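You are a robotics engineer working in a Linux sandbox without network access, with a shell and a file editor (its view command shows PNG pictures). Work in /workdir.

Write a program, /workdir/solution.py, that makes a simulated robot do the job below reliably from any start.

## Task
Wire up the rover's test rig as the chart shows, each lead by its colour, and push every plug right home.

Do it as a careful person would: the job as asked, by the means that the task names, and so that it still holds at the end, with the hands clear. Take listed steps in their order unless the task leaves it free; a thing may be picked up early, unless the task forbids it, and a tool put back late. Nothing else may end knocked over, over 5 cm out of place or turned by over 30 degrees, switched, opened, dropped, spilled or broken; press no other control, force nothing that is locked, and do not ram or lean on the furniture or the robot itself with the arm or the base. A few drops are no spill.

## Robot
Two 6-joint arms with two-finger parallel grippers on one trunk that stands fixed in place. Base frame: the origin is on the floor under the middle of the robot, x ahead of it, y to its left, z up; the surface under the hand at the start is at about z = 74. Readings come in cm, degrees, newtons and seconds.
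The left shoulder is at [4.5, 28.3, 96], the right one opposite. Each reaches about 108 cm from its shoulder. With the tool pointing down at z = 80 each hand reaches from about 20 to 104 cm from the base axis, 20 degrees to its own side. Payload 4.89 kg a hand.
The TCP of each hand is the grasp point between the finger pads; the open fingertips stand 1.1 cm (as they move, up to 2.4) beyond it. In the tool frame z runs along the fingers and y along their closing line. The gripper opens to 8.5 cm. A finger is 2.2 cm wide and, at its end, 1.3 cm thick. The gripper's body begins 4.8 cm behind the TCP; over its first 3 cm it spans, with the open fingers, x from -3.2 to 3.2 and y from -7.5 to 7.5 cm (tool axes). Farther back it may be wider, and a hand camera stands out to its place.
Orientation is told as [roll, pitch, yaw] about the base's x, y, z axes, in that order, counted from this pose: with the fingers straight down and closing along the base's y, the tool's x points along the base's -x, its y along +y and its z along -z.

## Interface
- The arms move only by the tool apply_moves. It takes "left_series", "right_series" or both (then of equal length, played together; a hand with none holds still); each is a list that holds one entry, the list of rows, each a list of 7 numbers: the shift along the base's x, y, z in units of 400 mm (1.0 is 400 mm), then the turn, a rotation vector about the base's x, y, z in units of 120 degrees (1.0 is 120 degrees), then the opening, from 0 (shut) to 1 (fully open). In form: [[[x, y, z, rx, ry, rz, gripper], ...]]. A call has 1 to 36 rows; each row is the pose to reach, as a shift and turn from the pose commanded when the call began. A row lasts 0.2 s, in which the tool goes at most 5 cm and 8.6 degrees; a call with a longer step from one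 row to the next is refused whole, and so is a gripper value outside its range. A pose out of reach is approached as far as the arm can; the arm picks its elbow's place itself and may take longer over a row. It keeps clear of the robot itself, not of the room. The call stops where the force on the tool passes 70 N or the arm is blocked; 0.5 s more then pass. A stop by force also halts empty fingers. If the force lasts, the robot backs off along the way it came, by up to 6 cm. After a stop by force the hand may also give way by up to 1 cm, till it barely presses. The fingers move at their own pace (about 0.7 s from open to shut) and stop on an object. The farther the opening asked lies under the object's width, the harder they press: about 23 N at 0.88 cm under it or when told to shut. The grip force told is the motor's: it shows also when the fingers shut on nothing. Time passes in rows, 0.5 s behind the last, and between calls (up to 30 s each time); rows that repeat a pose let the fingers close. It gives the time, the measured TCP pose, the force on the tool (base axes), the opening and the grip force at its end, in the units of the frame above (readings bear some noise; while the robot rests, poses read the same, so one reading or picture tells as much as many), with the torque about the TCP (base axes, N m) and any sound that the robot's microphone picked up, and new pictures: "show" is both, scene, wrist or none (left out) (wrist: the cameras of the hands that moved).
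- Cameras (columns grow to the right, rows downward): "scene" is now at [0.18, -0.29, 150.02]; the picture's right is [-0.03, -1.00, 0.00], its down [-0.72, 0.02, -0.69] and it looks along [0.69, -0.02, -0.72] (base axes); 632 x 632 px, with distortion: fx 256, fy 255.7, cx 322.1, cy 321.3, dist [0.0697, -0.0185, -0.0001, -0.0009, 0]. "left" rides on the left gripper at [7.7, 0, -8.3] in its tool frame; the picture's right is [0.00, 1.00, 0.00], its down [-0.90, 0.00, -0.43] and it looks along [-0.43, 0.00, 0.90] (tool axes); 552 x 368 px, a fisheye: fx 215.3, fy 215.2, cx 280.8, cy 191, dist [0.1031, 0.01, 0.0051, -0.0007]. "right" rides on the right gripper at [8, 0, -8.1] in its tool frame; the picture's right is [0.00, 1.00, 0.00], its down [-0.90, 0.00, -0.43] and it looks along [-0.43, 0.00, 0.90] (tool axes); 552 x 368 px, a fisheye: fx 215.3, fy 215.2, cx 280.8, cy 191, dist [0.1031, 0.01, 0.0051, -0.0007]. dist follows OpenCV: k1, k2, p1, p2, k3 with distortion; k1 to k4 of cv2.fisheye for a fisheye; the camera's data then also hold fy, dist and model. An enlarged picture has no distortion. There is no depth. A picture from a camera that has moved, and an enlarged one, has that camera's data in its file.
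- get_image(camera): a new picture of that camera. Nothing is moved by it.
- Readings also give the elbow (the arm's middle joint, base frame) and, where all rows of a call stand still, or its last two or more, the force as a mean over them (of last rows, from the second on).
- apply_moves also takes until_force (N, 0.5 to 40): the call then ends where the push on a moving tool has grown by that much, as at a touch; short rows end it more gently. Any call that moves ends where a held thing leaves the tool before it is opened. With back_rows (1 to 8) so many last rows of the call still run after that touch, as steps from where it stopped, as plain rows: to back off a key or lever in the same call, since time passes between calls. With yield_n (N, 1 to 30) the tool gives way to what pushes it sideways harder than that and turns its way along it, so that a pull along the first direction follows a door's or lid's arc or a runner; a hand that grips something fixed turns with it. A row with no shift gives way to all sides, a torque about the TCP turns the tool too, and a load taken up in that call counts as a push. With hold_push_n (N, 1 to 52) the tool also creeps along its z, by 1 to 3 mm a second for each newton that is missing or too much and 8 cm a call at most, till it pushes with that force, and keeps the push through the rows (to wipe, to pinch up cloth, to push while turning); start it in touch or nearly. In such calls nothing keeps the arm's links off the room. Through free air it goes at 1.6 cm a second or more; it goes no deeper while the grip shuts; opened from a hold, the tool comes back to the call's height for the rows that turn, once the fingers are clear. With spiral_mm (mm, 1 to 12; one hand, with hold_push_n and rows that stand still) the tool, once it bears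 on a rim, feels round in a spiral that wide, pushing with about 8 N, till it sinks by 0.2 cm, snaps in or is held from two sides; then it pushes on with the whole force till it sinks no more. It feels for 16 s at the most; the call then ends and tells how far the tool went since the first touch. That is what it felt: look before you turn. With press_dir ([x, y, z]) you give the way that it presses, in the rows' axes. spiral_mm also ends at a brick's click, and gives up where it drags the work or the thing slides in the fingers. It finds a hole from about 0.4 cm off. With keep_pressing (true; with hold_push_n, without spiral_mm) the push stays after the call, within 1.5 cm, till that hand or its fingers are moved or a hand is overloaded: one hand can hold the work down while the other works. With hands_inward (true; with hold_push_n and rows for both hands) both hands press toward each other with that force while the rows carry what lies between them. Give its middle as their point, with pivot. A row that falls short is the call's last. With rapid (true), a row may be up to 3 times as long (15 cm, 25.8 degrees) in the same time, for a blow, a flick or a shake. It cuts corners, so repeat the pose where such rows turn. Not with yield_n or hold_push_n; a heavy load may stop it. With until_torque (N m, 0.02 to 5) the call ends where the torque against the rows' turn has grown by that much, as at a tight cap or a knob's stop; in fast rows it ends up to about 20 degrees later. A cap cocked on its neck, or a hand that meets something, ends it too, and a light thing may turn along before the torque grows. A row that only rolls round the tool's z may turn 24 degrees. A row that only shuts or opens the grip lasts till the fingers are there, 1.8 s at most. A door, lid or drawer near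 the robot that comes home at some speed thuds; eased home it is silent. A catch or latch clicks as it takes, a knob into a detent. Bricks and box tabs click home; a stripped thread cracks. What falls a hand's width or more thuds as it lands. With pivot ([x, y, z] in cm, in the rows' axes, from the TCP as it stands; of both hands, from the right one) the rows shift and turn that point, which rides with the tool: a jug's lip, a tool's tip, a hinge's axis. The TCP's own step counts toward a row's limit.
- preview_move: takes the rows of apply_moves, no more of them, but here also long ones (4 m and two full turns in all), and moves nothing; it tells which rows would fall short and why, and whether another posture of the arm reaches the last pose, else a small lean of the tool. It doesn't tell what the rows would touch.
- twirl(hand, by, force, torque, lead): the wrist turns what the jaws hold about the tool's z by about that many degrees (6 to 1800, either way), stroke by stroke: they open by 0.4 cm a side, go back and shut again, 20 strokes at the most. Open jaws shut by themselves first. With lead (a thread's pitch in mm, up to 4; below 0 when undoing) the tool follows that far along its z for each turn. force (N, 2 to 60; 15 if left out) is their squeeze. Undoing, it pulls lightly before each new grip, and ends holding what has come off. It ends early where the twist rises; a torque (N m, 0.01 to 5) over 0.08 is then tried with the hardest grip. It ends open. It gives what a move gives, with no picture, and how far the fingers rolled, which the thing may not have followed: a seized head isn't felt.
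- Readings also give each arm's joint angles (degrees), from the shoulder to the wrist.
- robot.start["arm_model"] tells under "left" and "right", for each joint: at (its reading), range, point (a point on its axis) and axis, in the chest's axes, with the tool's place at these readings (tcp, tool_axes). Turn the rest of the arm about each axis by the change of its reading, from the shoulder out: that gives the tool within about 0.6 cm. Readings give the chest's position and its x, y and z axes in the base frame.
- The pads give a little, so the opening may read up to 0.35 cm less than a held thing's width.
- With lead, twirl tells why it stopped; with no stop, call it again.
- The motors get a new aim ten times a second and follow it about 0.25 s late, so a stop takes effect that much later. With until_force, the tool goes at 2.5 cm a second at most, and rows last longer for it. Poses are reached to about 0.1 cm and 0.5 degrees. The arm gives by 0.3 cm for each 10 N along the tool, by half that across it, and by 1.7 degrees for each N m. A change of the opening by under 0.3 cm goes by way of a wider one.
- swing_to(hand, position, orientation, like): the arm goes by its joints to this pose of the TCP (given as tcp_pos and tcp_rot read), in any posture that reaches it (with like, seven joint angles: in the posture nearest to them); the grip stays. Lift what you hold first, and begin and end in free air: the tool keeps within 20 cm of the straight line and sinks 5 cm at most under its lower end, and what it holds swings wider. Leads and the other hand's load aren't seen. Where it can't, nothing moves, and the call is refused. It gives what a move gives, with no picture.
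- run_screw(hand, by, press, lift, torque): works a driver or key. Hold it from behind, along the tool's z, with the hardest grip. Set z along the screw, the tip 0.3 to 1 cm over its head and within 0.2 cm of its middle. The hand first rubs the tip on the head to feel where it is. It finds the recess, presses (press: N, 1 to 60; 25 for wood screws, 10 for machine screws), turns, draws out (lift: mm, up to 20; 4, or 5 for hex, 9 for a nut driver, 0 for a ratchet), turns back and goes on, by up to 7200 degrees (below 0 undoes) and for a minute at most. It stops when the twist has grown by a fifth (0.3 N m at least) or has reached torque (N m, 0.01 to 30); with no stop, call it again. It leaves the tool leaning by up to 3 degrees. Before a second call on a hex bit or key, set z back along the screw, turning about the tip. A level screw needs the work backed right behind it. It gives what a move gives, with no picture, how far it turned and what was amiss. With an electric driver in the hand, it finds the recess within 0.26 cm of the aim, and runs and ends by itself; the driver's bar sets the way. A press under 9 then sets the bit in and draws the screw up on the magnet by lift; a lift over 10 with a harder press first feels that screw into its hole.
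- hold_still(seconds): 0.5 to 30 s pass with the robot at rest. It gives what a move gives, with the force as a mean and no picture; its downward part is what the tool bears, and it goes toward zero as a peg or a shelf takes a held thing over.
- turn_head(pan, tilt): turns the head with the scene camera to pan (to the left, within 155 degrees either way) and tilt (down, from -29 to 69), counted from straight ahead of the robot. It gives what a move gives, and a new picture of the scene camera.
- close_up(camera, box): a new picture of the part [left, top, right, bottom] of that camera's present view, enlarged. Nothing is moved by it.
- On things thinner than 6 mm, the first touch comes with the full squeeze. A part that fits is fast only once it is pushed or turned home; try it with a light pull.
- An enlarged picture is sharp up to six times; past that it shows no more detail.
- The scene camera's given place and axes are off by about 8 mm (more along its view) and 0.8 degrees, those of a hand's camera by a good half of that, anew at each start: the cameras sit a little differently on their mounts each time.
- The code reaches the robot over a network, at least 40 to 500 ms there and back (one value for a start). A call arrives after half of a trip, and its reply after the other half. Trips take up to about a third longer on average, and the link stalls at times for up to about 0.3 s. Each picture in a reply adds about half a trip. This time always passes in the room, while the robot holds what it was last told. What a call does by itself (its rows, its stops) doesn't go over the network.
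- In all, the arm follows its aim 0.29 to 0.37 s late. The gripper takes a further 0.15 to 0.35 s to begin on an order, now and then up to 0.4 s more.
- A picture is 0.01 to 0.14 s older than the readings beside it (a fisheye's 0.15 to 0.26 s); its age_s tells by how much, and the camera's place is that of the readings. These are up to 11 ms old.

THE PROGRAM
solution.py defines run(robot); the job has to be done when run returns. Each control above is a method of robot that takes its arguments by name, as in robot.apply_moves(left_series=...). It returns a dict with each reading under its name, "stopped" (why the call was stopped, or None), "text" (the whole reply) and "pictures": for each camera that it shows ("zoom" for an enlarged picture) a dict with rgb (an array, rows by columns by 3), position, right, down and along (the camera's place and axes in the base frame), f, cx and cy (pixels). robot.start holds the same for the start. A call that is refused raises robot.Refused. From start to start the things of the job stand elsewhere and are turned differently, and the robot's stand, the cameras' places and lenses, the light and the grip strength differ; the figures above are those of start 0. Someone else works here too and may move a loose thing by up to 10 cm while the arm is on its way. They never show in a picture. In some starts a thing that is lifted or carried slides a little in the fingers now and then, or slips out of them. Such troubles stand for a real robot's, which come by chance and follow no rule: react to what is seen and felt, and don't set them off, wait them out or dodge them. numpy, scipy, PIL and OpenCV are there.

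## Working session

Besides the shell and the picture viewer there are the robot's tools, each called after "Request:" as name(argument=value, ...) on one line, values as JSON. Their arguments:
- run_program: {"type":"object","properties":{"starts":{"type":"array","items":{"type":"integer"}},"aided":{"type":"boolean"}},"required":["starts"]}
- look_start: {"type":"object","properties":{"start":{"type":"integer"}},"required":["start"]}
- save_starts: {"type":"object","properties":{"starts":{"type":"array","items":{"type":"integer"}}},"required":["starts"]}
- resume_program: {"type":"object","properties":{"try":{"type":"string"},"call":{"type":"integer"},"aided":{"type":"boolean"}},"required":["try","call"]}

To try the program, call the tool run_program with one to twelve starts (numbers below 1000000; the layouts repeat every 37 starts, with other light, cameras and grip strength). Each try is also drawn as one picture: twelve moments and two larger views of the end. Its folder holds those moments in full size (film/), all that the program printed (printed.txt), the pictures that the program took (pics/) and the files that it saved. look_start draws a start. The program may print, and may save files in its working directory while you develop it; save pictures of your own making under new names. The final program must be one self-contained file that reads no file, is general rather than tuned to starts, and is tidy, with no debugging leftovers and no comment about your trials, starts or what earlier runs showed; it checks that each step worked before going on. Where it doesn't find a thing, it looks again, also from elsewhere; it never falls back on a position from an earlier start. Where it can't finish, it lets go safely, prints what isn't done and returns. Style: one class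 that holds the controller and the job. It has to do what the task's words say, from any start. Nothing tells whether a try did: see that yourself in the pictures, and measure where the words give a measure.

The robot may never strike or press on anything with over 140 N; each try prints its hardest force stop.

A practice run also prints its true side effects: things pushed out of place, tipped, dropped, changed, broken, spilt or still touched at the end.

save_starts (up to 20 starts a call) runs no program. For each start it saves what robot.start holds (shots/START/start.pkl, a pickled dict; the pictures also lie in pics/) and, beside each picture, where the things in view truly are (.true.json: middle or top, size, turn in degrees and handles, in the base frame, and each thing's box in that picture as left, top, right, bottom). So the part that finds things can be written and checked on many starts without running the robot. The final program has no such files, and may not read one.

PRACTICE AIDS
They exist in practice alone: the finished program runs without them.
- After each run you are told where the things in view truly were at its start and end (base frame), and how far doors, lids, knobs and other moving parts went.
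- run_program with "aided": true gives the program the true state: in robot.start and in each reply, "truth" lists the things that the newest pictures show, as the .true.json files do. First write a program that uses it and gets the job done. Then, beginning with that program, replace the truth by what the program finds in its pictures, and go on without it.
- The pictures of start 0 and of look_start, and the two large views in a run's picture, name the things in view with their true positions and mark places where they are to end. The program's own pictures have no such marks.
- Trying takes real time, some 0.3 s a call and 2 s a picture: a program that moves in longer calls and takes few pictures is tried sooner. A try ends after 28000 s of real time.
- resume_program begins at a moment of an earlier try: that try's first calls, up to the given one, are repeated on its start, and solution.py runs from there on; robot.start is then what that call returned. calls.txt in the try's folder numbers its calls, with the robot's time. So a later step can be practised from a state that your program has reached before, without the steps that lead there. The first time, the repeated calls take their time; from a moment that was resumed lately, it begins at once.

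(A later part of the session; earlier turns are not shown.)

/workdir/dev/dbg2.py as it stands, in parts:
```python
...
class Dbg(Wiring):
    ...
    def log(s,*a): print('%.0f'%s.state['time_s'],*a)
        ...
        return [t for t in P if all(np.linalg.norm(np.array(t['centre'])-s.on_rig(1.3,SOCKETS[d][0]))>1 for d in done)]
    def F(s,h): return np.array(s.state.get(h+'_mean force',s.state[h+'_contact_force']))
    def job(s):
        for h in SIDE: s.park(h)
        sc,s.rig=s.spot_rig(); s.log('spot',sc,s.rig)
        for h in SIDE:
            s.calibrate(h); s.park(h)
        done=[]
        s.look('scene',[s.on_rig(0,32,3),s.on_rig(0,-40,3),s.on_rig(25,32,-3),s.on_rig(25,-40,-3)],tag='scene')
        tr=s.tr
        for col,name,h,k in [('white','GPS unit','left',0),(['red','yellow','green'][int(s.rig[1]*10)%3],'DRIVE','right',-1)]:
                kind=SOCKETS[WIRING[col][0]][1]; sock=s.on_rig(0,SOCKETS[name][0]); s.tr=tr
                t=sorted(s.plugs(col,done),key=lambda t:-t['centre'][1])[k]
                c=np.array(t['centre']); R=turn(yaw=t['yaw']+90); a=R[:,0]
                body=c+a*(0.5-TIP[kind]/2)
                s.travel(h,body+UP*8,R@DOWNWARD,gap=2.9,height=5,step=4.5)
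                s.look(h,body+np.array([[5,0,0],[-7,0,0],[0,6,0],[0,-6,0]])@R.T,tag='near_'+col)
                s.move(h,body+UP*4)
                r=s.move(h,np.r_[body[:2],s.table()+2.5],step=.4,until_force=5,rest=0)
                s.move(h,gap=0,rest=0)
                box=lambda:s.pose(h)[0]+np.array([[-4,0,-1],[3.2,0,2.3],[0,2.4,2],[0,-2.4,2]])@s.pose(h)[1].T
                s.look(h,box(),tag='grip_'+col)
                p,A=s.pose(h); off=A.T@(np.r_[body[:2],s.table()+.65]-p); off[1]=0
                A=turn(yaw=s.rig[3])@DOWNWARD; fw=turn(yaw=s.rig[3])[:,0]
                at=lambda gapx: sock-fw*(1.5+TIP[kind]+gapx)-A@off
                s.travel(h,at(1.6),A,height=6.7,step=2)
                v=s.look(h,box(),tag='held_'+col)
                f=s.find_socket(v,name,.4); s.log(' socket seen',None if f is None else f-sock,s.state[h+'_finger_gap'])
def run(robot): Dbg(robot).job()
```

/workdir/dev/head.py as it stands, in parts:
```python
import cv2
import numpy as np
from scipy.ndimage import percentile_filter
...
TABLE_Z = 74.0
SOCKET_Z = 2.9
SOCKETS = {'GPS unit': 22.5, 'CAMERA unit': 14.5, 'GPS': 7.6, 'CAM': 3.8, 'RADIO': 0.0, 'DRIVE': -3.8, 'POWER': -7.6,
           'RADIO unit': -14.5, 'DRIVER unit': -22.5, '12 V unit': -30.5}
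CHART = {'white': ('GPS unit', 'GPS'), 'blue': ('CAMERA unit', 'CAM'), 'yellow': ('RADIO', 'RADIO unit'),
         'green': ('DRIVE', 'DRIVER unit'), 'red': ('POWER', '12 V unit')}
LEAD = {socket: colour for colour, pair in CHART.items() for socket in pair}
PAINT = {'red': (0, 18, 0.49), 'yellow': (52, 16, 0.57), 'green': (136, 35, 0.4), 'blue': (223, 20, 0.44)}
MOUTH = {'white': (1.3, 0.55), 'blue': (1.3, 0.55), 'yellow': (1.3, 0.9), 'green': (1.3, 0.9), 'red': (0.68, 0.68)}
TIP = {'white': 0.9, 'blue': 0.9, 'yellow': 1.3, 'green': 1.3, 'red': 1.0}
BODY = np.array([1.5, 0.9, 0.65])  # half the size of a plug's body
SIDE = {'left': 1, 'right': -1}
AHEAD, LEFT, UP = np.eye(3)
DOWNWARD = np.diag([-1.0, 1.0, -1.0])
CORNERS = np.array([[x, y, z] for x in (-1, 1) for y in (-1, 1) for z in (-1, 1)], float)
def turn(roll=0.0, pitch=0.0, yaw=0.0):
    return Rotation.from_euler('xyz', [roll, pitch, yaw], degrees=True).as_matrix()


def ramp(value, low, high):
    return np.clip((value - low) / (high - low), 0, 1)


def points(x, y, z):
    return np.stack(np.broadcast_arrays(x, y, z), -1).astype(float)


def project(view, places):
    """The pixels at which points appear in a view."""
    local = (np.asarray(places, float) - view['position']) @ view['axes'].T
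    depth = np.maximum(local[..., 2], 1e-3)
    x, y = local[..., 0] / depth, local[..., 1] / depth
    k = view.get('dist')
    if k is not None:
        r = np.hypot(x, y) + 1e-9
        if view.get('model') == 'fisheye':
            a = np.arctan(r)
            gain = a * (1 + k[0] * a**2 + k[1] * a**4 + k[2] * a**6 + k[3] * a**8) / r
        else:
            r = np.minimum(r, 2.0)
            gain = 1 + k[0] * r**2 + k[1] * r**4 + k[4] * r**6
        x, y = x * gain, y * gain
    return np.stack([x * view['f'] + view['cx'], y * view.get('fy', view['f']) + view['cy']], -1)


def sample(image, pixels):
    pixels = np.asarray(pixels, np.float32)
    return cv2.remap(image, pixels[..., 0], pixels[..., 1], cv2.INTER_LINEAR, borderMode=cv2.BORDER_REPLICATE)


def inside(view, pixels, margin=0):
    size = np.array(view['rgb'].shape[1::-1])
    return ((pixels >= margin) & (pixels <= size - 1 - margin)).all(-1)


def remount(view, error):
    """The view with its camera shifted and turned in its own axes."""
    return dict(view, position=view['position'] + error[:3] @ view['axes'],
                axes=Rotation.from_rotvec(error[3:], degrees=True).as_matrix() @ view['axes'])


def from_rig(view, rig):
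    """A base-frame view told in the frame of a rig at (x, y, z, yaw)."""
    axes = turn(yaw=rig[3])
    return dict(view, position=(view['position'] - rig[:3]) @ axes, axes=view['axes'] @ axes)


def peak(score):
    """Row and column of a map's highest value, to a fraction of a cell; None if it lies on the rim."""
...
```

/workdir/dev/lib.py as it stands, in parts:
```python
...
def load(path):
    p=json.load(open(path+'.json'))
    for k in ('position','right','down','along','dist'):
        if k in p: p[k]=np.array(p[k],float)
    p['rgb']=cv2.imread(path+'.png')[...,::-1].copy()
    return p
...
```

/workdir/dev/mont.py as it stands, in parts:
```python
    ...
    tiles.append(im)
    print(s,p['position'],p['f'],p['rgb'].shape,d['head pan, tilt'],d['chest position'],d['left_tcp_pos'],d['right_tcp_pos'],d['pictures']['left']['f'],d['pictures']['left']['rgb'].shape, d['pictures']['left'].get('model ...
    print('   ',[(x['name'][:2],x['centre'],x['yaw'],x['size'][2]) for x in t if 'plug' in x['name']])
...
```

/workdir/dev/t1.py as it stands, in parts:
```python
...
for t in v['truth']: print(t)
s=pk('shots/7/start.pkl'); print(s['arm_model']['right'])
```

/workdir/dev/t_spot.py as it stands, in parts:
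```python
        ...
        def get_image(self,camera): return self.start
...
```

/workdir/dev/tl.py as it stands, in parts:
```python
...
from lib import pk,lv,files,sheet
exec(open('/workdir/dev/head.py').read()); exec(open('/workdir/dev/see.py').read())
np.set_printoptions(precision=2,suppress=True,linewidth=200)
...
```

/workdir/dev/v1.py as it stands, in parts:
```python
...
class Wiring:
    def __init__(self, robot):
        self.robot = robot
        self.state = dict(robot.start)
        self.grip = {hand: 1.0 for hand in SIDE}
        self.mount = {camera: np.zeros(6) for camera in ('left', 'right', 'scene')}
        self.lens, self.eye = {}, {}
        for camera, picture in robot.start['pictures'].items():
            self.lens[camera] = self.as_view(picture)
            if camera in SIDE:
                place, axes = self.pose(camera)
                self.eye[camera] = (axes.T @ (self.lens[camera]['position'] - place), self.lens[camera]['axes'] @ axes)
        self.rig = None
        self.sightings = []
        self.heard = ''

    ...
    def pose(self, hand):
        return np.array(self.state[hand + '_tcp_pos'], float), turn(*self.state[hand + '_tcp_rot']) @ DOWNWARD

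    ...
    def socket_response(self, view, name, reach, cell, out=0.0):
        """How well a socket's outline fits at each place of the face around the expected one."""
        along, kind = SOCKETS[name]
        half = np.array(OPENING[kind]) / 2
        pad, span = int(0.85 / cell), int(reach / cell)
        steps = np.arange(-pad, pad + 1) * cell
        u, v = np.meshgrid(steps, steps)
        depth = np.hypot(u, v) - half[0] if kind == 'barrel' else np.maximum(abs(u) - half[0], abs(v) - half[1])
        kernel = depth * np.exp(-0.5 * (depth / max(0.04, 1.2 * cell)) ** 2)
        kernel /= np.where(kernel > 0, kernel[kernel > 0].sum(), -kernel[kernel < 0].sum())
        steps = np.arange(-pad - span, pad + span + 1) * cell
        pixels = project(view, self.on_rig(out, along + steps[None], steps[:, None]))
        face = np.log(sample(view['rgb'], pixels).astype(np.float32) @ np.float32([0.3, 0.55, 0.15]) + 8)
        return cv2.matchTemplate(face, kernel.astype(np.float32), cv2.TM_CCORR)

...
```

View /workdir/dev/o2.png

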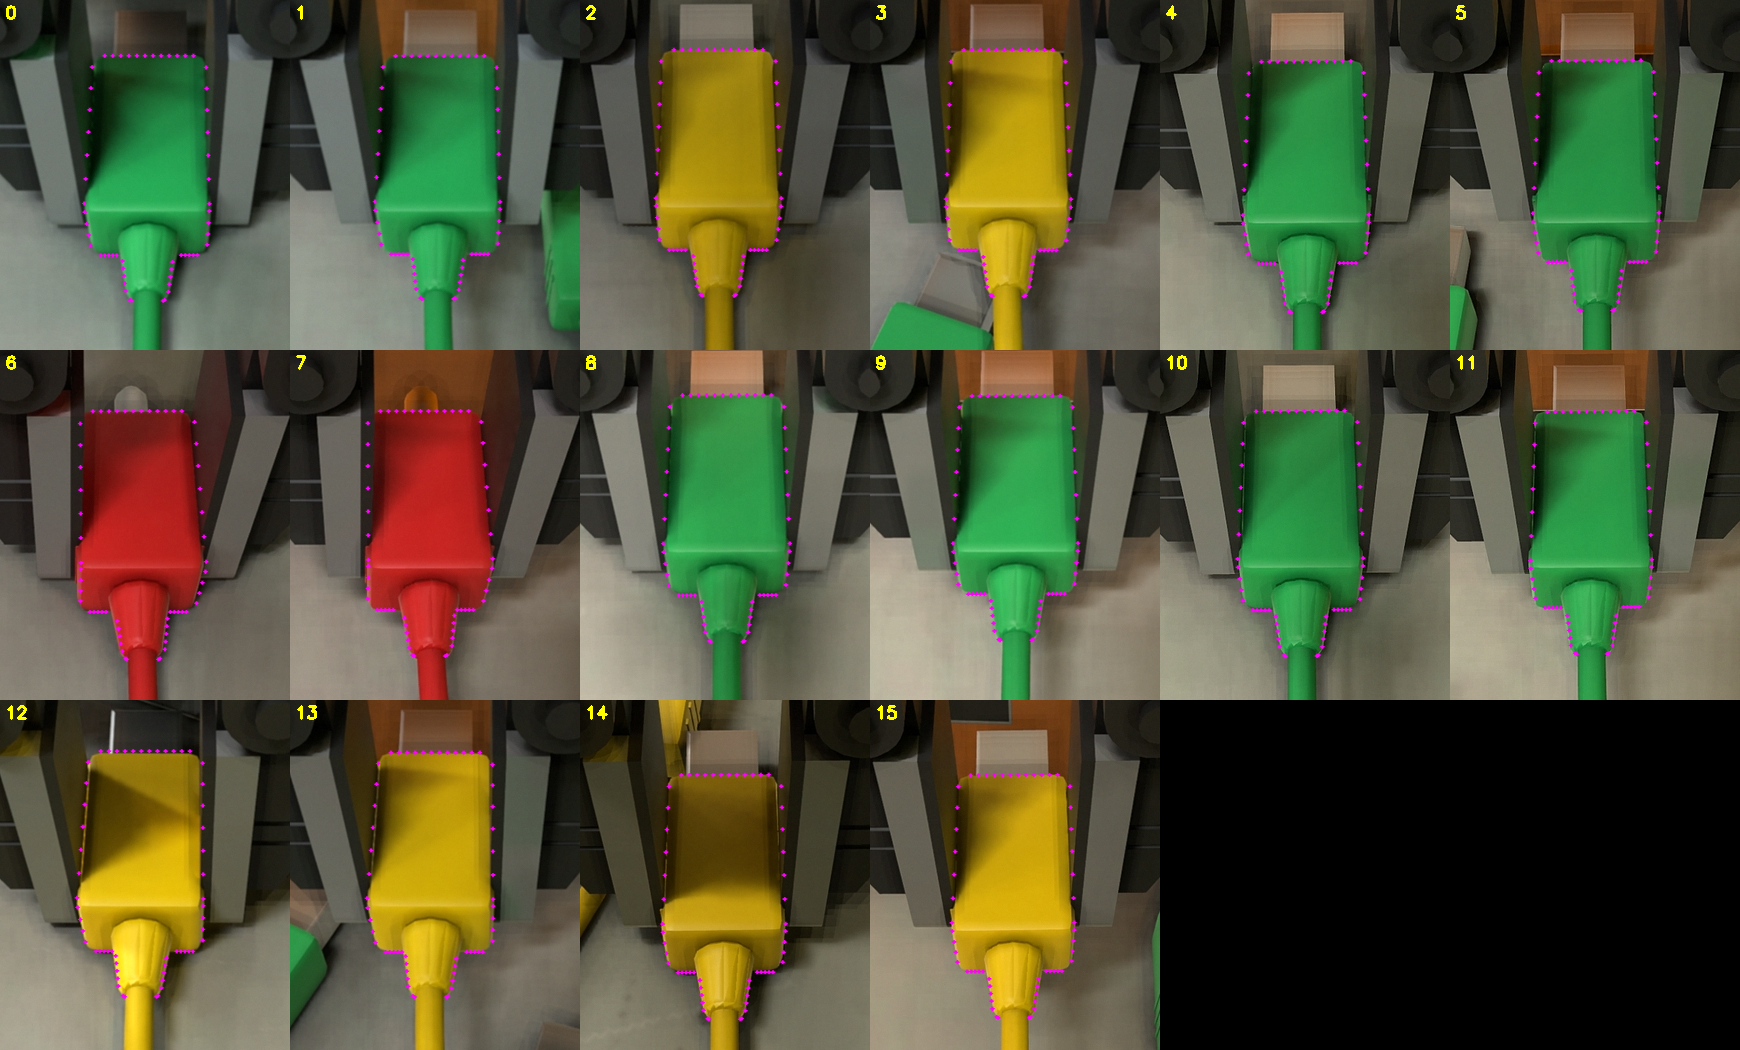

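```bash
cd /workdir; df -h /workdir | tail -1; cat > dev/see.py <<'E'

def hsv(rgb, grey):
    """Hue, saturation and brightness in a light in which the table, of the given colour, is neutral and 1 bright."""
    return cv2.split(cv2.cvtColor(((rgb + 2.0) / grey).astype(np.float32), cv2.COLOR_RGB2HSV))


def paint(hue, saturation, value, colour):
    """How surely each pixel shows a coloured lead."""
    middle, spread, half = PAINT[colour]
    return (ramp(abs((hue - middle + 180) % 360 - 180), spread, 0.65 * spread)
            * ramp(saturation, half - 0.16, half + 0.16) * ramp(value, 0.12, 0.25)).astype(np.float32)


def disc(radius):
    return cv2.getStructuringElement(cv2.MORPH_ELLIPSE, (2 * int(radius + 0.5) + 1,) * 2)


def plan_view(view, low, high, cell):
    """The table between two corners as seen from above, with maps of each lead and of its cable alone."""
    low = np.asarray(low, float)
    grid = points(np.arange(low[0], high[0], cell)[:, None], np.arange(low[1], high[1], cell), BODY[2])
    pixels = project(view, np.minimum(grid, [-0.8, np.inf, np.inf]))
    rgb = sample(view['rgb'], pixels)
    seen = inside(view, pixels) & (grid[..., 0] < -0.8)
    grey = np.median(rgb[seen] if seen.any() else rgb[0], axis=0) + 2.0
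    hue, saturation, value = hsv(rgb, grey)
    tint = {colour: paint(hue, saturation, value, colour) * seen for colour in PAINT}
    table = cv2.resize(np.where((saturation < 0.25) & (value > 0.5), value, 1).astype(np.float32), None,
                       fx=cell / 0.25, fy=cell / 0.25, interpolation=cv2.INTER_AREA)
    level = np.maximum(percentile_filter(table, 55, 25), cv2.morphologyEx(table, cv2.MORPH_OPEN, disc(6)))
    pale = ramp(saturation, 0.28, 0.16) * seen
    bright = value / cv2.resize(level, value.shape[::-1])
    tint['white'] = (pale * ramp(bright, 1.05, 1.25)).astype(np.float32)
    thin = lambda image: cv2.morphologyEx(image, cv2.MORPH_TOPHAT, disc(0.4 / cell))
    cable = {colour: thin(tint[colour]) for colour in PAINT}
    cable['white'] = (pale * ramp(bright, 0.95, 1.1) * ramp(thin(bright), 0.12, 0.28)).astype(np.float32)
    return dict(tint=tint, cable=cable, seen=seen, grid=grid, low=low, cell=cell, grey=grey, eye=view['position'])


def cell_of(plan, places):
    """Row and column at which points show in a plan view."""
    rays = np.asarray(places, float) - plan['eye']
    flat = plan['eye'] + rays * (BODY[2] - plan['eye'][2]) / rays[..., 2:]
    return (flat[..., :2] - plan['low']) / plan['cell']


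def read(plan, image, places):
    """What one of a plan view's maps holds at these points."""
    cells = cell_of(plan, places)[..., ::-1]
    return sample(image.astype(np.float32), cells.reshape(-1, cells.shape[-2], 2)).reshape(cells.shape[:-1])


def zone(along, across, height, step=0.1):
    """Points that fill a level rectangle."""
    return points(np.arange(along[0], along[1] + 0.01, step)[:, None], np.arange(across[0], across[1] + 0.01, step),
                  height).reshape(-1, 3)


def put(shape, place, yaw):
    """Points turned by a yaw and set over a place on the table."""
    return shape @ turn(yaw=yaw).T + np.asarray(place) * [1, 1, 0]


def plug_masks(plan, place, yaw, origin, size):
    """Where a lying plug's body, strain relief, first piece of cable and top show in a part of a plan view."""
    angles = np.arange(12) * np.pi / 6
    ring = lambda x, r, z=0.0: points(x, r * np.cos(angles), z + r * np.sin(angles))
    body = np.vstack([CORNERS * (BODY - 0.1 * (1 - axis)) for axis in np.eye(3)])
    parts = (body, np.vstack([ring(-1.5, 0.42), ring(-2.5, 0.3)]), np.vstack([ring(-2.5, 0.19), ring(-3.6, 0.19, -0.1)]),
             body[body[:, 2] > 0])
    masks = np.zeros((4, *size), np.uint8)
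    for mask, part in zip(masks, parts):
        corners = cell_of(plan, put(part + BODY * UP, place, yaw)) - origin
        cv2.fillConvexPoly(mask, cv2.convexHull(np.int32(np.round(corners[:, ::-1] * 16))), 1, shift=4)
    return masks


def match_plug(plan, tint, colour, around, reach, yaws):
    """The lying plug that best explains a colour's map near a place."""
    cell = plan['cell']
    pad, span = int(4.2 / cell), int(reach / cell)
    middle = cell_of(plan, around)
    patch = cv2.getRectSubPix(tint, (2 * (pad + span) + 1,) * 2, tuple(middle[::-1]))
    best = dict(score=-np.inf)
    for yaw in yaws:
        masks = plug_masks(plan, around, yaw, middle - pad, (2 * pad + 1,) * 2)
        body, whole = masks[3 if colour == 'white' else 0], masks.max(0)  # white sides are as dull as the table
        tail, ring = whole - masks[0], cv2.dilate(masks[:2].max(0), disc(0.4 / cell)) * (1 - whole)
        kernel = 0.75 * body / body.sum() + 0.25 * tail / max(tail.sum(), 1) - 0.7 * ring / ring.sum()
        score = cv2.matchTemplate(patch, kernel.astype(np.float32), cv2.TM_CCORR)
        if score.max() > best['score']:
            top = np.array(np.unravel_index(np.argmax(score), score.shape))
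            best = dict(score=float(score.max()), colour=colour, yaw=(yaw + 180.0) % 360 - 180,
                        place=around + points(*(top - span) * cell, 0))
    return best


def find_plugs(plan, colour):
    """The loose plugs of one colour in a plan view, the surest first."""
    tint, tried, found = plan['tint'][colour].copy(), np.ones(plan['seen'].shape, np.uint8), []
    while len(found) < 2 and np.count_nonzero(tried == 0) * plan['cell']**2 < 25:
        blobs = cv2.blur(tint, (int(1.7 / plan['cell']) | 1,) * 2) * tried
        i, j = np.unravel_index(np.argmax(blobs), blobs.shape)
        if blobs[i, j] < 0.4:
            break
        cv2.circle(tried, (int(j), int(i)), int(1.1 / plan['cell']), 0, -1)
        plug = match_plug(plan, tint, colour, plan['grid'][i, j], 1.3, range(0, 360, 12))
        plug = match_plug(plan, tint, colour, plug['place'], 0.4, plug['yaw'] + np.arange(-9, 10, 3))
        if plug['score'] > 0.42:
            found.append(plug)
            tint *= 1 - plug_masks(plan, plug['place'], plug['yaw'], 0, tint.shape).max(0)
    return sorted(found, key=lambda plug: -plug['score'])


def plug_edges():
    """Points on a plug's outline as seen from behind and above: core point, direction, outward side and radius."""
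    r = 0.13
    x, y, z = BODY - r
    edges = [[x, v, z, *LEFT, 1, 0, 1, r] for v in np.linspace(-0.7, 0.7, 12)]
    for side in (-1, 1):
        edges += [[u, side * y, z, *AHEAD, 0, side, 0, r] for u in np.linspace(-1.3, 1.3, 7)]
        edges += [[-x, side * y, w, *UP, 0, side, 0, r] for w in np.linspace(-0.45, 0.45, 4)]
        edges += [[-x, side * v, -z, *LEFT, -1, 0, -1, r] for v in np.linspace(0.5, 0.75, 5)]
        edges += [[-1.5 - u, 0, 0, *AHEAD, 0, side, 0, 0.42 - 0.12 * u] for u in np.linspace(0.45, 0.95, 5)]
        edges += [[-2.5, side * v, -np.sqrt(0.09 - v * v), *LEFT, -1, 0, -1, 0] for v in (0.23, 0.25)]
    return np.array(edges, float)


def edge_image(view, colour, grey):
    """Each pixel's brightness and how surely it has a lead's colour."""
    rgb = cv2.GaussianBlur(view['rgb'].astype(np.float32), (0, 0), 1.0)
    hue, saturation, value = hsv(rgb, grey)
    own = ramp(saturation, 0.45, 0.25) if colour == 'white' else paint(hue, saturation, value, colour)
    return np.dstack([np.log(rgb @ [0.3, 0.55, 0.15] + 4), own]).astype(np.float32)


def outline_fit(view, image, colour, places, axes):
    """For many poses of a plug, how much of its outline lies on edges of the picture."""
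    edges = plug_edges()
    core, along, outward = (edges[:, k:k + 3] @ axes.transpose(0, 2, 1) for k in (0, 3, 6))
    core = core + places[:, None]
    normal = np.cross(along, core - view['position'])
    normal *= (np.sign((normal * outward).sum(-1)) / np.linalg.norm(normal, axis=-1))[..., None]
    rim = project(view, core + normal * edges[:, 9:])
    slope = project(view, core + normal * (edges[:, 9:] + 0.1)) - rim
    deep, within, without, far = (sample(image, rim + share * slope) for share in (-1, -0.25, 0.25, 1))
    step = np.tanh(abs(within - without)[..., 0] / 0.16)
    contrast = step if colour == 'white' else (deep - far)[..., 1]
    return (deep[..., 1] * (0.6 * step + 0.4 * contrast)).mean(1)


def fit_plug(view, colour, grey, place, axes, spread):
    """Refine a plug's pose on a picture. spread tells how far it may be off: along its own axes, then about them."""
    image = edge_image(view, colour, grey)
    random = np.random.default_rng(0)
    free = np.array(spread) > 0
    count = 60 * 2**free.sum()
    pool = np.vstack([np.zeros(6), random.normal(size=(5 * count, 6)) * random.uniform(0.15, 1.2, (5 * count, 1))])
    for scale in (0.3, 0.2, 0.12, 0.07, 0.04, 0.02, 0):
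        change = pool * spread
        places = place + change[:, :3] @ axes.T
        turned = axes @ Rotation.from_rotvec(change[:, 3:], degrees=True).as_matrix()
        fit = outline_fit(view, image, colour, places, turned)
        order = np.argsort(0.03 * np.log1p(4 * (pool[:, free]**2).sum(1)) - fit)
        best = pool[order[:1 + int(0.1 * count * scale)]]
        pool = np.vstack([best, best[random.integers(len(best), size=count)] + scale * random.normal(size=(count, 6))])
    return dict(place=places[order[0]], axes=turned[order[0]], change=change[order[0]], fit=float(fit[order[0]]))


def socket_response(view, socket, reach, cell):
    """How well a socket's outline fits at each place of the face around the expected one."""
    half = np.array(MOUTH[LEAD[socket]]) / 2
    pad, span = int(0.85 / cell), int(reach / cell)
    u, v = np.meshgrid(*[np.arange(-pad, pad + 1) * cell] * 2)
    depth = np.hypot(u, v) - half[0] if half[0] == half[1] else np.maximum(abs(u) - half[0], abs(v) - half[1])
    kernel = depth * np.exp(-0.5 * (depth / max(0.04, 1.2 * cell))**2)
    kernel /= np.where(kernel > 0, kernel[kernel > 0].sum(), -kernel[kernel < 0].sum())
    steps = np.arange(-pad - span, pad + span + 1) * cell
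    pixels = project(view, mouth(socket) + points(0, steps, steps[:, None]))
    face = np.log(sample(view['rgb'], pixels).astype(np.float32) @ np.float32([0.3, 0.55, 0.15]) + 8)
    return cv2.matchTemplate(face, kernel.astype(np.float32), cv2.TM_CCORR)


def find_socket(view, socket, reach, least=0.25):
    """Where a view shows an empty socket's middle, or None."""
    cell = 0.02
    score = socket_response(view, socket, reach, cell)
    top = peak(score)
    if top is None or score.max() < least:
        return None
    up, along = (top - len(score) // 2) * cell
    return mouth(socket) + [0, along, up]


def find_sockets(view, reach, least):
    """The pixels of the sockets in a view whose camera may be off by so much."""
    shown = [socket for socket in SOCKETS if inside(view, project(view, mouth(socket)), 25)]
    cell, best = 0.06, (0.0, view)
    for depth in np.arange(-reach, reach + 0.1, 0.4) if shown else []:
        moved = dict(view, position=view['position'] + depth * AHEAD)
        score = cv2.blur(sum(np.clip(cv2.dilate(socket_response(moved, socket, reach, cell), np.ones((3, 3))), 0, 0.6)
                             for socket in shown), (3, 3))
        if score.max() > best[0]:
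            up, along = (np.array(np.unravel_index(np.argmax(score), score.shape)) - len(score) // 2) * cell
            best = (score.max(), dict(view, position=moved['position'] - [0, along, up]))
    found = {socket: find_socket(best[1], socket, 0.3, least) for socket in shown}
    return {socket: project(best[1], place) for socket, place in found.items() if place is not None}


def spot_rig(view):
    """The rig's rough pose (x, y, z, yaw) from its orange controller and azure camera unit, or None."""
    cell, best = 0.5, (1.5, None)

    def mean(image, x0, x1, y0, y1):
        blurred = cv2.blur(image.astype(np.float32), (int((y1 - y0) / cell), int((x1 - x0) / cell)))
        return np.roll(blurred, (-round((x0 + x1) / 2 / cell), -round((y0 + y1) / 2 / cell)), (0, 1))

    for yaw in range(-24, 25, 3):
        grid = points(np.arange(50, 125, cell)[:, None], np.arange(-60, 60, cell), TABLE_Z) @ turn(yaw=yaw).T
        r, g, b = np.moveaxis(sample(view['rgb'], project(view, grid)).astype(np.float32) + 6, -1, 0)
        orange = ramp(np.log(r / b), 0.6, 1.0) * (r > 1.25 * g) * (g > 1.15 * b)
        azure = ramp(np.log(b / r), 0.1, 0.35)
        score = (mean(orange, 0, 2, -10, 10) + mean(orange, 0, 7, -10, 10) - mean(orange, -2, 0, -10, 10)
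                 - mean(orange, 0, 4, -13, -10) - mean(orange, 0, 4, 10, 13) + mean(azure, 0, 5, 11.5, 17.5))
        if score.max() > best[0]:
            best = (score.max(), np.r_[grid[np.unravel_index(np.argmax(score), score.shape)], yaw])
    return best[1]


def cables_at(plan, plug):
    """For each lead, how many cm of its cable lie on a plug, close to its sides and where the fingers come down."""
    area = lambda image, shape: read(plan, image, put(shape, plug['place'], plug['yaw'])).sum() * 0.01 / 0.38
    both = lambda shape: np.vstack([shape, shape * [1, -1, 1]])
    top, tail = zone((-1.3, 1.3), (-0.7, 0.7), 1.35), zone((-2.3, -1.4), (-0.5, 0.5), 1.2)
    close, beside = both(zone((-1.3, 1.3), (1.05, 1.55), 0.8)), both(zone((-1.3, 1.3), (1.1, 2.7), 0.4))
    body = cv2.dilate(plug_masks(plan, plug['place'], plug['yaw'], 0, plan['seen'].shape).max(0), disc(0.2 / plan['cell']))
    lengths = {}
    for colour, cable in plan['cable'].items():
        cable = cable * (1 - body) if colour == plug['colour'] else cable
        lengths[colour] = np.array([area(cable, top) + 0.3 * area(cable, tail), area(cable, close), area(cable, beside)])
    return lengths


def trace_cable(plan, plug):
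    """Points half a cm apart along a loose plug's cable, each with the yaw that leads back to the plug."""
    own = plan['tint'][plug['colour']]
    hidden = np.max([tint for colour, tint in plan['tint'].items() if colour != plug['colour']], axis=0)
    image = np.maximum(cv2.blur(own, (int(0.3 / plan['cell']) | 1,) * 2), 0.4 * hidden)
    courses = [(0.0, [(put(np.array([-2.5, 0, 0.65]), plug['place'], plug['yaw']), plug['yaw'])])]
    bends = np.arange(-18, 19, 3)
    for step in range(18):
        longer = []
        for score, course in courses:
            place, yaw = course[-1]
            angles = np.radians(yaw + bends)
            ends = points(place[0] - 0.5 * np.cos(angles), place[1] - 0.5 * np.sin(angles), max(0.2, 0.6 - 0.05 * step))
            gains = read(plan, image, ends) - (bends / 30)**2
            longer += [(score + gain, course + [(end, yaw + bend)]) for gain, end, bend in zip(gains, ends, bends)]
        courses = sorted(longer, key=lambda entry: -entry[0])[:25]
    return courses[0][1]


def cable_course(socket, other, bight):
    """The likely course of the cable from a seated plug, given the place of the other plug and of the old bight."""
    share = np.linspace(-0.25, 1, 50)
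    depth = 19.5 - (other[0] + BODY[0]) / 2
    apex = 0.35 * (SOCKETS[socket] + other[1]) + 0.3 * bight
    drift = 1 - np.sqrt(1 - np.maximum(share, 0)**1.5)
    return points(-4 - share * (depth - 4), SOCKETS[socket] + (apex - SOCKETS[socket]) * drift, 0)


def chance_of_cover(plug, course):
    """How likely a cable that is to take this course gets in the way of grasping a loose plug."""
    local = abs((course - plug['place']) @ turn(yaw=plug['yaw']))
    clear = np.maximum(local[:, 0] - 1.8, local[:, 1] - 2.1)
    return float(np.max(0.5 - 0.5 * np.tanh(clear / (0.6 + 0.12 * np.maximum(-course[:, 0] - 4, 0)))))

E
python3 - <<'E'
s=open('/workdir/dev/head.py').read()
s=s.replace('''def project(view''','''def mouth(socket):
    return np.array([0.0, SOCKETS[socket], SOCKET_Z])


def tool_axes(yaw=0.0, lean=0.0):
    """A hand's axes with the fingers down, turned by a yaw and with their tips leaning ahead."""
    return turn(pitch=-lean, yaw=yaw) @ DOWNWARD


def project(view''',1)
s=s.replace("SIDE = {","""REACH = 90.3  # of a wrist from its arm's first axis, with the hand low over the table
WRIST = 24.2  # from the TCP back to the wrist
OPEN = 2.6  # the opening that goes round a plug and fits between two seated ones
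SIDE = {""")
open('/workdir/dev/head.py','w').write(s)
E
cat > dev/job.py <<'E'

class Wiring:
    """Plugs each lead of the test rig into the two sockets that the chart gives for its colour."""

    def __init__(self, robot):
        self.robot = robot
        self.state = dict(robot.start)
        self.grip = {hand: 1.0 for hand in SIDE}
        self.heard = ''
        self.rig = np.zeros(4)
        self.mount = {camera: np.zeros(6) for camera in ('left', 'right', 'scene')}
        self.lens = {camera: self.as_view(picture) for camera, picture in robot.start['pictures'].items()}
        self.eye = {}
        for hand in SIDE:
            place, axes = self.pose(hand)
            self.eye[hand] = ((self.lens[hand]['position'] - place) @ axes, self.lens[hand]['axes'] @ axes)
        self.sightings = []
        self.grey = {}
        self.table = None
        self.loose = []
        self.seated = set()
        self.failures = {socket: 0 for socket in SOCKETS}

    # Moving

    def in_rig(self, place):
        return (np.asarray(place, float) - self.rig[:3]) @ turn(yaw=self.rig[3])

    def pose(self, hand):
        axes = turn(yaw=-self.rig[3]) @ turn(*self.state[hand + '_tcp_rot']) @ DOWNWARD
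        return self.in_rig(self.state[hand + '_tcp_pos']), axes

    def gap(self, hand):
        return self.state[hand + '_finger_gap']

    def force(self, hand):
        return np.array(self.state[hand + '_contact_force']) @ turn(yaw=self.rig[3])

    def reach_left(self, hand, place, axes):
        """By how much a hand could reach beyond this pose."""
        axis = np.add(self.robot.start['arm_model'][hand]['point'][0], self.robot.start['chest position'])
        return REACH - np.linalg.norm((place - WRIST * axes[:, 2] - self.in_rig(axis))[..., :2], axis=-1)

    def choose_hand(self, *poses):
        """The hand and the least lean that reach all these (place, yaw) pairs, or None."""
        for lean in (0, 7, 14):
            spare = {hand: min(self.reach_left(hand, place, tool_axes(yaw, lean)) for place, yaw in poses)
                     for hand in SIDE}
            if max(spare.values()) > 0:
                return max(spare, key=spare.get), lean
        return None

    def play(self, hand, rows, **options):
        """Play rows of shift, turn and opening; tell whether they ran to their end."""
        to_base = turn(yaw=self.rig[3])
        for first in range(0, len(rows), 36):
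            part = np.array(rows[first:first + 36], float)
            before = np.array(rows[first - 1], float) if first else np.zeros(7)
            spin = Rotation.from_rotvec(part[:, 3:6], degrees=True) * Rotation.from_rotvec(-before[3:6], degrees=True)
            part[:, :3] = (part[:, :3] - before[:3]) @ to_base.T / 40
            part[:, 3:6] = spin.as_rotvec(degrees=True) @ to_base.T / 120
            reply = self.robot.apply_moves(**{hand + '_series': [part.tolist()]}, **options)
            self.state.update(reply)
            self.heard += ''.join(line for line in reply['text'].split('\n') if line.startswith('heard'))
            if reply['stopped']:
                return False
        return True

    def move(self, hand, *path, axes=None, gap=None, step=3.0, rest=0, **options):
        """Go through the points of a path in straight lines, turning to the given axes on its longest leg."""
        place, now = self.pose(hand)
        if gap is not None:
            self.grip[hand] = gap / 8.5
        spin = np.zeros(3) if axes is None else Rotation.from_matrix(axes @ now.T).as_rotvec(degrees=True)
        corners = np.array([place, *(path or [place])], float) - place
        legs = np.diff(corners, axis=0)
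        turning = int(np.argmax(np.linalg.norm(legs * [1, 1, 0.01], axis=1)))
        rows = []
        for k, leg in enumerate(legs):
            count = np.ceil(max(1, np.linalg.norm(leg) / step, np.linalg.norm(spin) / 7 * (k == turning)))
            rows += [[*(corners[k] + share * leg), *(spin * np.clip(k - turning + share, 0, 1)), self.grip[hand]]
                     for share in np.arange(1, count + 1) / count]
        return self.play(hand, rows + rows[-1:] * rest, **options)

    def shift(self, hand, by, **options):
        return self.move(hand, self.pose(hand)[0] + by, **options)

    def settle(self, hand, place, axes):
        """Take out what a move has left undone; tell whether the hand is there."""
        for _ in range(3):
            now, now_axes = self.pose(hand)
            miss = np.linalg.norm(place - now)
            if miss > 1.5 or (miss < 0.04 and Rotation.from_matrix(axes @ now_axes.T).magnitude() < 0.008):
                break
            self.move(hand, place, axes=axes, step=0.5, rest=1)
        return np.linalg.norm(place - self.pose(hand)[0]) < 0.2

    def travel(self, hand, place, axes, height=10.0, **options):
        """Go to a pose, keeping at least so high over the table on the way."""
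        ends = [end + (height - end[2]) * UP for end in (self.pose(hand)[0], place) if end[2] < height - 0.1]
        return self.move(hand, *ends, place, axes=axes, **options)

    def park(self, hand):
        place = self.in_rig([52.0, 46.0 * SIDE[hand], TABLE_Z + 26])
        if np.linalg.norm(place - self.pose(hand)[0]) > 2:
            self.travel(hand, place, tool_axes(), height=14, step=4.5)

    def take_hand(self, hand):
        """Leave the space over the table to one hand."""
        for other in SIDE:
            if other != hand:
                self.park(other)

    # Looking

    @staticmethod
    def as_view(picture):
        u, _, v = np.linalg.svd(np.array([picture['right'], picture['down'], picture['along']], float))
        return dict(picture, axes=u @ v, position=np.array(picture['position'], float))

    def close_up(self, camera, places):
        """An enlarged picture that holds the given points, in the base frame and with the camera's given pose."""
        lens = from_rig(self.lens[camera], self.rig)
        if camera in SIDE:
            (place, axes), (offset, own) = self.pose(camera), self.eye[camera]
            lens.update(position=place + axes @ offset, axes=own @ axes.T)
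        pixels = project(remount(lens, self.mount[camera]), places)
        size = np.array(lens['rgb'].shape[1::-1])
        low = np.clip(pixels.min(0), 0, size - 30)
        high = np.clip(pixels.max(0), low + 30, size)
        reply = self.robot.close_up(camera=camera, box=[int(edge) for edge in (*low, *high)])
        return self.as_view(reply['pictures']['zoom'])

    def look(self, camera, places):
        return from_rig(remount(self.close_up(camera, places), self.mount[camera]), self.rig)

    def look_at_grip(self, hand):
        place, axes = self.pose(hand)
        return self.look(hand, place + np.array([[-4.2, 0, -1], [3.2, 0, 2.3], [0, 2.4, 2], [0, -2.4, 2]]) @ axes.T)

    # Finding the rig

    def find_rig(self):
        """Find the rig, then measure it together with the way each camera sits on its mount."""
        for pan in (None, 0, 25, -25):
            if pan is not None:
                self.lens['scene'] = self.as_view(self.robot.turn_head(pan=pan, tilt=45)['pictures']['scene'])
            rig = spot_rig(self.as_view(self.robot.get_image(camera='scene')['pictures']['scene']))
            if rig is not None:
                self.rig, self.sightings = rig, []
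                if all(self.calibrate(hand) for hand in SIDE):
                    self.sight('scene', [mouth('GPS unit') + 4 * LEFT, mouth('12 V unit') - 4 * LEFT], 3.6, 0.08)
                    return True
        return False

    def calibrate(self, hand):
        side, seen = SIDE[hand], 0
        offset, own = self.eye[hand]
        for along, roll, pitch, yaw, distance in ((2, 0, -30, 0, 22), (2, 0, -20, -30, 19), (2, 22, -15, 0, 19),
                                                  (8, 0, -38, 0, 18), (12, 0, -5, 0, 18), (18, -22, -20, 25, 20)):
            axes = turn(roll * side, pitch, yaw * side) @ DOWNWARD
            right, down, ahead = own @ axes.T
            target = np.array([0, along * side, SOCKET_Z])
            self.travel(hand, target - distance * ahead - axes @ offset, axes, height=8, rest=2)
            seen += self.sight(hand, target + 0.55 * distance * np.array([right, -right, down, -down]),
                               1.2 if seen else 3.2)
        self.park(hand)
        return seen >= 4

    def sight(self, camera, places, reach, least=0.25):
        """Find sockets in a new picture, and fit the rig's pose and the cameras' mounts to all that were seen."""
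        picture = self.close_up(camera, places)
        found = find_sockets(from_rig(remount(picture, self.mount[camera]), self.rig), reach, least)
        if len(found) < (4 if reach > 1.5 else 2):
            return False
        self.sightings.append((camera, picture, np.array([mouth(s) for s in found]), np.array(list(found.values()))))
        split = lambda x: dict(zip(self.mount, x[4:].reshape(-1, 6)))

        def misfit(x):
            errors = [(project(from_rig(remount(view, split(x)[name]), x[:4]), mouths) - pixels).ravel()
                      for name, view, mouths, pixels in self.sightings]
            return np.concatenate(errors + [0.5 * x[4:], [0.3 * (x[2] - TABLE_Z)]])

        rough = least_squares(misfit, np.concatenate([self.rig, *self.mount.values()])).x
        fitted = least_squares(misfit, rough, loss='cauchy', f_scale=0.7).x
        self.rig, self.mount = fitted[:4], split(fitted)
        return True

    # Finding the plugs and choosing the next one

    def survey(self):
        """Map the table from the head, with both hands out of the way."""
        self.take_hand(None)
        view = self.look('scene', points([0, 0, -26, -26], [34, -42, 34, -42], 0))
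        self.table = plan_view(view, (-33, -48), (0, 40), 0.125)
        self.loose = [plug for colour in CHART for plug in find_plugs(self.table, colour)]

    def search(self, colour):
        """Look for a lead's loose plugs with the hands, from over each part of the table."""
        found = []
        for along in (22, 6, -12, -30):
            middle = np.array([-13.0, along, 0])
            hand, lean = self.choose_hand((middle, 0)) or (None, 0)
            if hand:
                self.take_hand(hand)
                self.travel(hand, middle + [5, 0, 22], tool_axes(0, lean), gap=8.5, step=4.5, rest=2)
                view = self.look(hand, put(zone((-15, 13), (-15, 15), 0, 2), middle, 0))
                found += find_plugs(plan_view(view, middle[:2] - [20, 16], middle[:2] + [13, 16], 0.1), colour)
        self.loose = [plug for plug in self.loose if plug['colour'] != colour]
        for plug in sorted(found, key=lambda plug: -plug['score']):
            if all(np.linalg.norm(plug['place'] - other['place']) > 1.5 for other in self.loose):
                self.loose.append(plug)

    def empty(self, colour):
        return [socket for socket in CHART[colour] if socket not in self.seated]

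    def pair_up(self):
        """The loose plug that is to go into each empty socket, so that no lead crosses itself."""
        pairs = {}
        for colour in CHART:
            sockets = self.empty(colour)
            plugs = [plug for plug in self.loose if plug['colour'] == colour][:len(sockets)]
            if len(plugs) == 1:
                sockets.sort(key=lambda socket: abs(SOCKETS[socket] - plugs[0]['place'][1]))
            pairs.update(zip(sockets, sorted(plugs, key=lambda plug: -plug['place'][1])))
        return pairs

    def hindrance(self, plug, lengths, colour):
        """From 0 to 1, how much a lead's cable is in the way of grasping a plug."""
        on_top, close, beside = lengths[colour]
        aloft = plug['place'][0] > -11 and len(self.empty(colour)) < 2
        return max(ramp(on_top, 0.2, 0.7), ramp(close, 0.3, 1.2) * (1 if aloft else 0.3),
                   ramp(beside, 0.4, 1.5) * (0.45 if aloft else 0.1))

    def next_socket(self, pairs):
        """The first step of the order in which the fewest plugs get under a cable before it is their turn."""
        lengths = {socket: cables_at(self.table, plug) for socket, plug in pairs.items()}
        bight = {}
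        for colour, cable in self.table['cable'].items():
            weight = cable * np.exp(-self.table['grid'][..., 0] / 4) * (cable > 0.6) + 1e-9
            bight[colour] = np.average(self.table['grid'][..., 1], weights=weight)

        def where(socket, done):
            return pairs[socket]['place'] if socket in pairs and socket not in done else mouth(socket) - BODY * AHEAD

        @cache
        def risk(socket, colour, done):
            if not done:
                return self.hindrance(pairs[socket], lengths[socket], colour)
            ends = [CHART[colour], CHART[colour][::-1]]
            return max(chance_of_cover(pairs[socket], cable_course(one, where(other, done), bight[colour]))
                       for one, other in ends if one in done or one in self.seated)

        def cost(socket, done):
            left, right = CHART[LEAD[socket]]
            partner, side = (right, 1) if socket == left else (left, -1)
            crossing = ramp((where(partner, done)[1] - SOCKETS[socket]) * side, -3, 6)
            return (sum(risk(socket, colour, done & frozenset(CHART[colour])) for colour in CHART) + 0.7 * crossing)

        @cache
        def best(done):
            steps = [(cost(socket, done) + 0.97 * best(done | {socket})[0] + (not done) * self.doubt(socket, pairs), socket)
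                     for socket in pairs if socket not in done]
            return min(steps, default=(0.0, None))

        return best(frozenset())[1]

    def doubt(self, socket, pairs):
        """What speaks against taking this socket's plug right now."""
        plug = pairs[socket]
        unseen = any(other not in pairs for other in self.empty(plug['colour']))
        return 0.3 * self.failures[socket] + 0.5 * unseen + 0.8 * self.hemmed_in(plug) + ramp(plug['score'], 0.6, 0.4)

    def hemmed_in(self, plug):
        """Whether the rig or another plug leaves the fingers no room at a plug."""
        yaw = np.radians(plug['yaw'])
        if -plug['place'][0] < 1.6 * abs(np.cos(yaw)) + 4.0 * abs(np.sin(yaw)):
            return True
        others = [(other['place'], other['yaw']) for other in self.loose
                  if np.linalg.norm(other['place'] - plug['place']) > 1.2]
        others += [(mouth(socket) - BODY * AHEAD, 0) for socket in self.seated]
        for place, yaw in others:
            local = abs((put(zone((-2.0, 2.0), (-0.8, 0.8), 0, 0.4), place, yaw) - plug['place']) @ turn(yaw=plug['yaw']))
            if np.any((local[:, 0] < 1.2) & (local[:, 1] < 2.6)):
                return True
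        return False

    # Handling a plug

    def hover(self, hand, lean, plug):
        """Look at a loose plug from close above. Gives the plug as it lies now and the plan view, or None."""
        self.take_hand(hand)
        for _ in range(3):
            yaw = facing(plug['yaw'])
            self.travel(hand, plug['place'] + 8.5 * UP, tool_axes(yaw, lean), height=9, gap=OPEN, step=4.5, rest=2)
            view = self.look(hand, put(points([4, -10, 0, 0], [0, 0, 6, -6], 0), plug['place'], yaw))
            plan = plan_view(view, plug['place'][:2] - 12, plug['place'][:2] + 12, 0.06)
            self.grey[hand] = plan['grey']
            moved = lambda other: np.linalg.norm(other['place'] - plug['place'])
            found = min(find_plugs(plan, plug['colour']), key=moved, default=None)
            if found is None or moved(found) > 4:
                return None
            if moved(found) < 1.2 and abs(facing(found['yaw']) - yaw) < 20:
                if facing(found['yaw']) == found['yaw']:
                    fit = fit_plug(view, plug['colour'], plan['grey'], found['place'], turn(yaw=found['yaw']),
                                   [0.2, 0.2, 0, 0, 0, 4])
                    if fit['fit'] > 0.45:
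                        found.update(place=fit['place'], yaw=found['yaw'] + fit['change'][5])
                return found, plan
            plug = found
        return None

    def pinch(self, hand, place, yaw, lean, clearance, gap=OPEN):
        """Bring the fingers down round a point till their tips are so high over the table, and shut them."""
        axes = tool_axes(yaw, lean)
        height = clearance + 2.38 * np.cos(np.radians(lean)) + 1.1 * np.sin(np.radians(lean))
        goal = place + axes[:, 2] * (height - place[2]) / axes[2, 2]
        self.travel(hand, goal + 2.4 * UP, axes, height=min(self.pose(hand)[0][2], 9), gap=gap, step=2)
        if self.settle(hand, goal + 2.4 * UP, axes):
            self.move(hand, goal, axes=axes, step=0.4, until_force=4)
        if np.linalg.norm(self.pose(hand)[0] - goal) > 0.45:
            self.shift(hand, 6 * UP)
            return False
        self.move(hand, gap=0)
        return True

    def let_go(self, hand, gap=OPEN):
        self.move(hand, gap=gap)
        self.shift(hand, UP, step=0.5)
        self.shift(hand, 6 * UP, step=2)

    def free_spot(self, plug, yaw, socket, hand, lean, least=0.0, most=40.0):
        """A clear place on the table for a plug, within this hand's reach and that of a hand for its socket."""
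        plan = self.table
        clutter = np.max([tint * (0.3 if colour == plug['colour'] else 1) for colour, tint in plan['tint'].items()], 0)
        spots = zone((-21, -8), (-40, 32), BODY[2], 1.0)
        distance = np.linalg.norm(spots - plug['place'], axis=1)
        room = zone((-3.5, 2.5), (-3.2, 3.2), 0.4, 0.2) @ turn(yaw=yaw).T
        cost = 25 * read(plan, clutter, spots[:, None] * [1, 1, 0] + room).mean(1) + 0.05 * distance
        cost += 0.02 * abs(spots[:, 1] - SOCKETS[socket]) + 10 * ((distance < least) | (distance > most))
        cost += 10 * (self.reach_left(hand, spots, tool_axes(yaw, lean)) < 0)
        for other in self.seated & set(CHART[plug['colour']]):
            cost += 0.5 * np.maximum(np.linalg.norm(spots - mouth(other), axis=1) - 27, 0)
        order = np.argsort(cost)[:200]
        cost = [cost[k] + 3 * (self.choose_hand((spots[k], yaw), (mouth(socket) - AHEAD, 0)) is None) for k in order]
        return spots[order[np.argmin(cost)]]

    def lay_down(self, hand, place, axes, floor):
        """Carry the held plug over a place, lower it till it touches the table and let go."""
        self.travel(hand, place * [1, 1, 0] + 6.5 * UP, axes, height=6.5, step=0.5, until_force=6)
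        here = self.pose(hand)[0]
        self.move(hand, here * [1, 1, 0] + floor * UP, step=0.4, until_force=3)
        self.let_go(hand)

    def topple(self, hand, plug, socket, lean):
        """Lay a plug that was grasped on its edge down flat."""
        spot = self.free_spot(plug, 0, socket, hand, lean, most=15)
        self.travel(hand, spot + 6 * UP, tool_axes(0, lean), height=6.5, step=0.5, until_force=6)
        self.move(hand, axes=turn(roll=-46 * SIDE[hand]) @ tool_axes(0, lean))
        self.shift(hand, -6 * UP, step=0.4, until_force=3)
        self.shift(hand, 0.5 * UP)
        self.move(hand, gap=2.4)
        self.shift(hand, 4 * UP - 5 * self.pose(hand)[1][:, 2])

    def tow(self, hand, lean, plug, plan, socket):
        """Draw a plug that can't be grasped to a clear place by its own cable."""
        others = np.max([tint for colour, tint in plan['tint'].items() if colour != plug['colour']], 0)
        fingers, between = zone((-1.2, 1.2), (-2.1, 2.1), 0), zone((-1.2, 1.2), (-0.9, 0.9), 0)
        flanks = fingers[abs(fingers[:, 1]) > 0.6]
        choices = []
        for k, (place, yaw) in list(enumerate(trace_cable(plan, plug)))[3:]:
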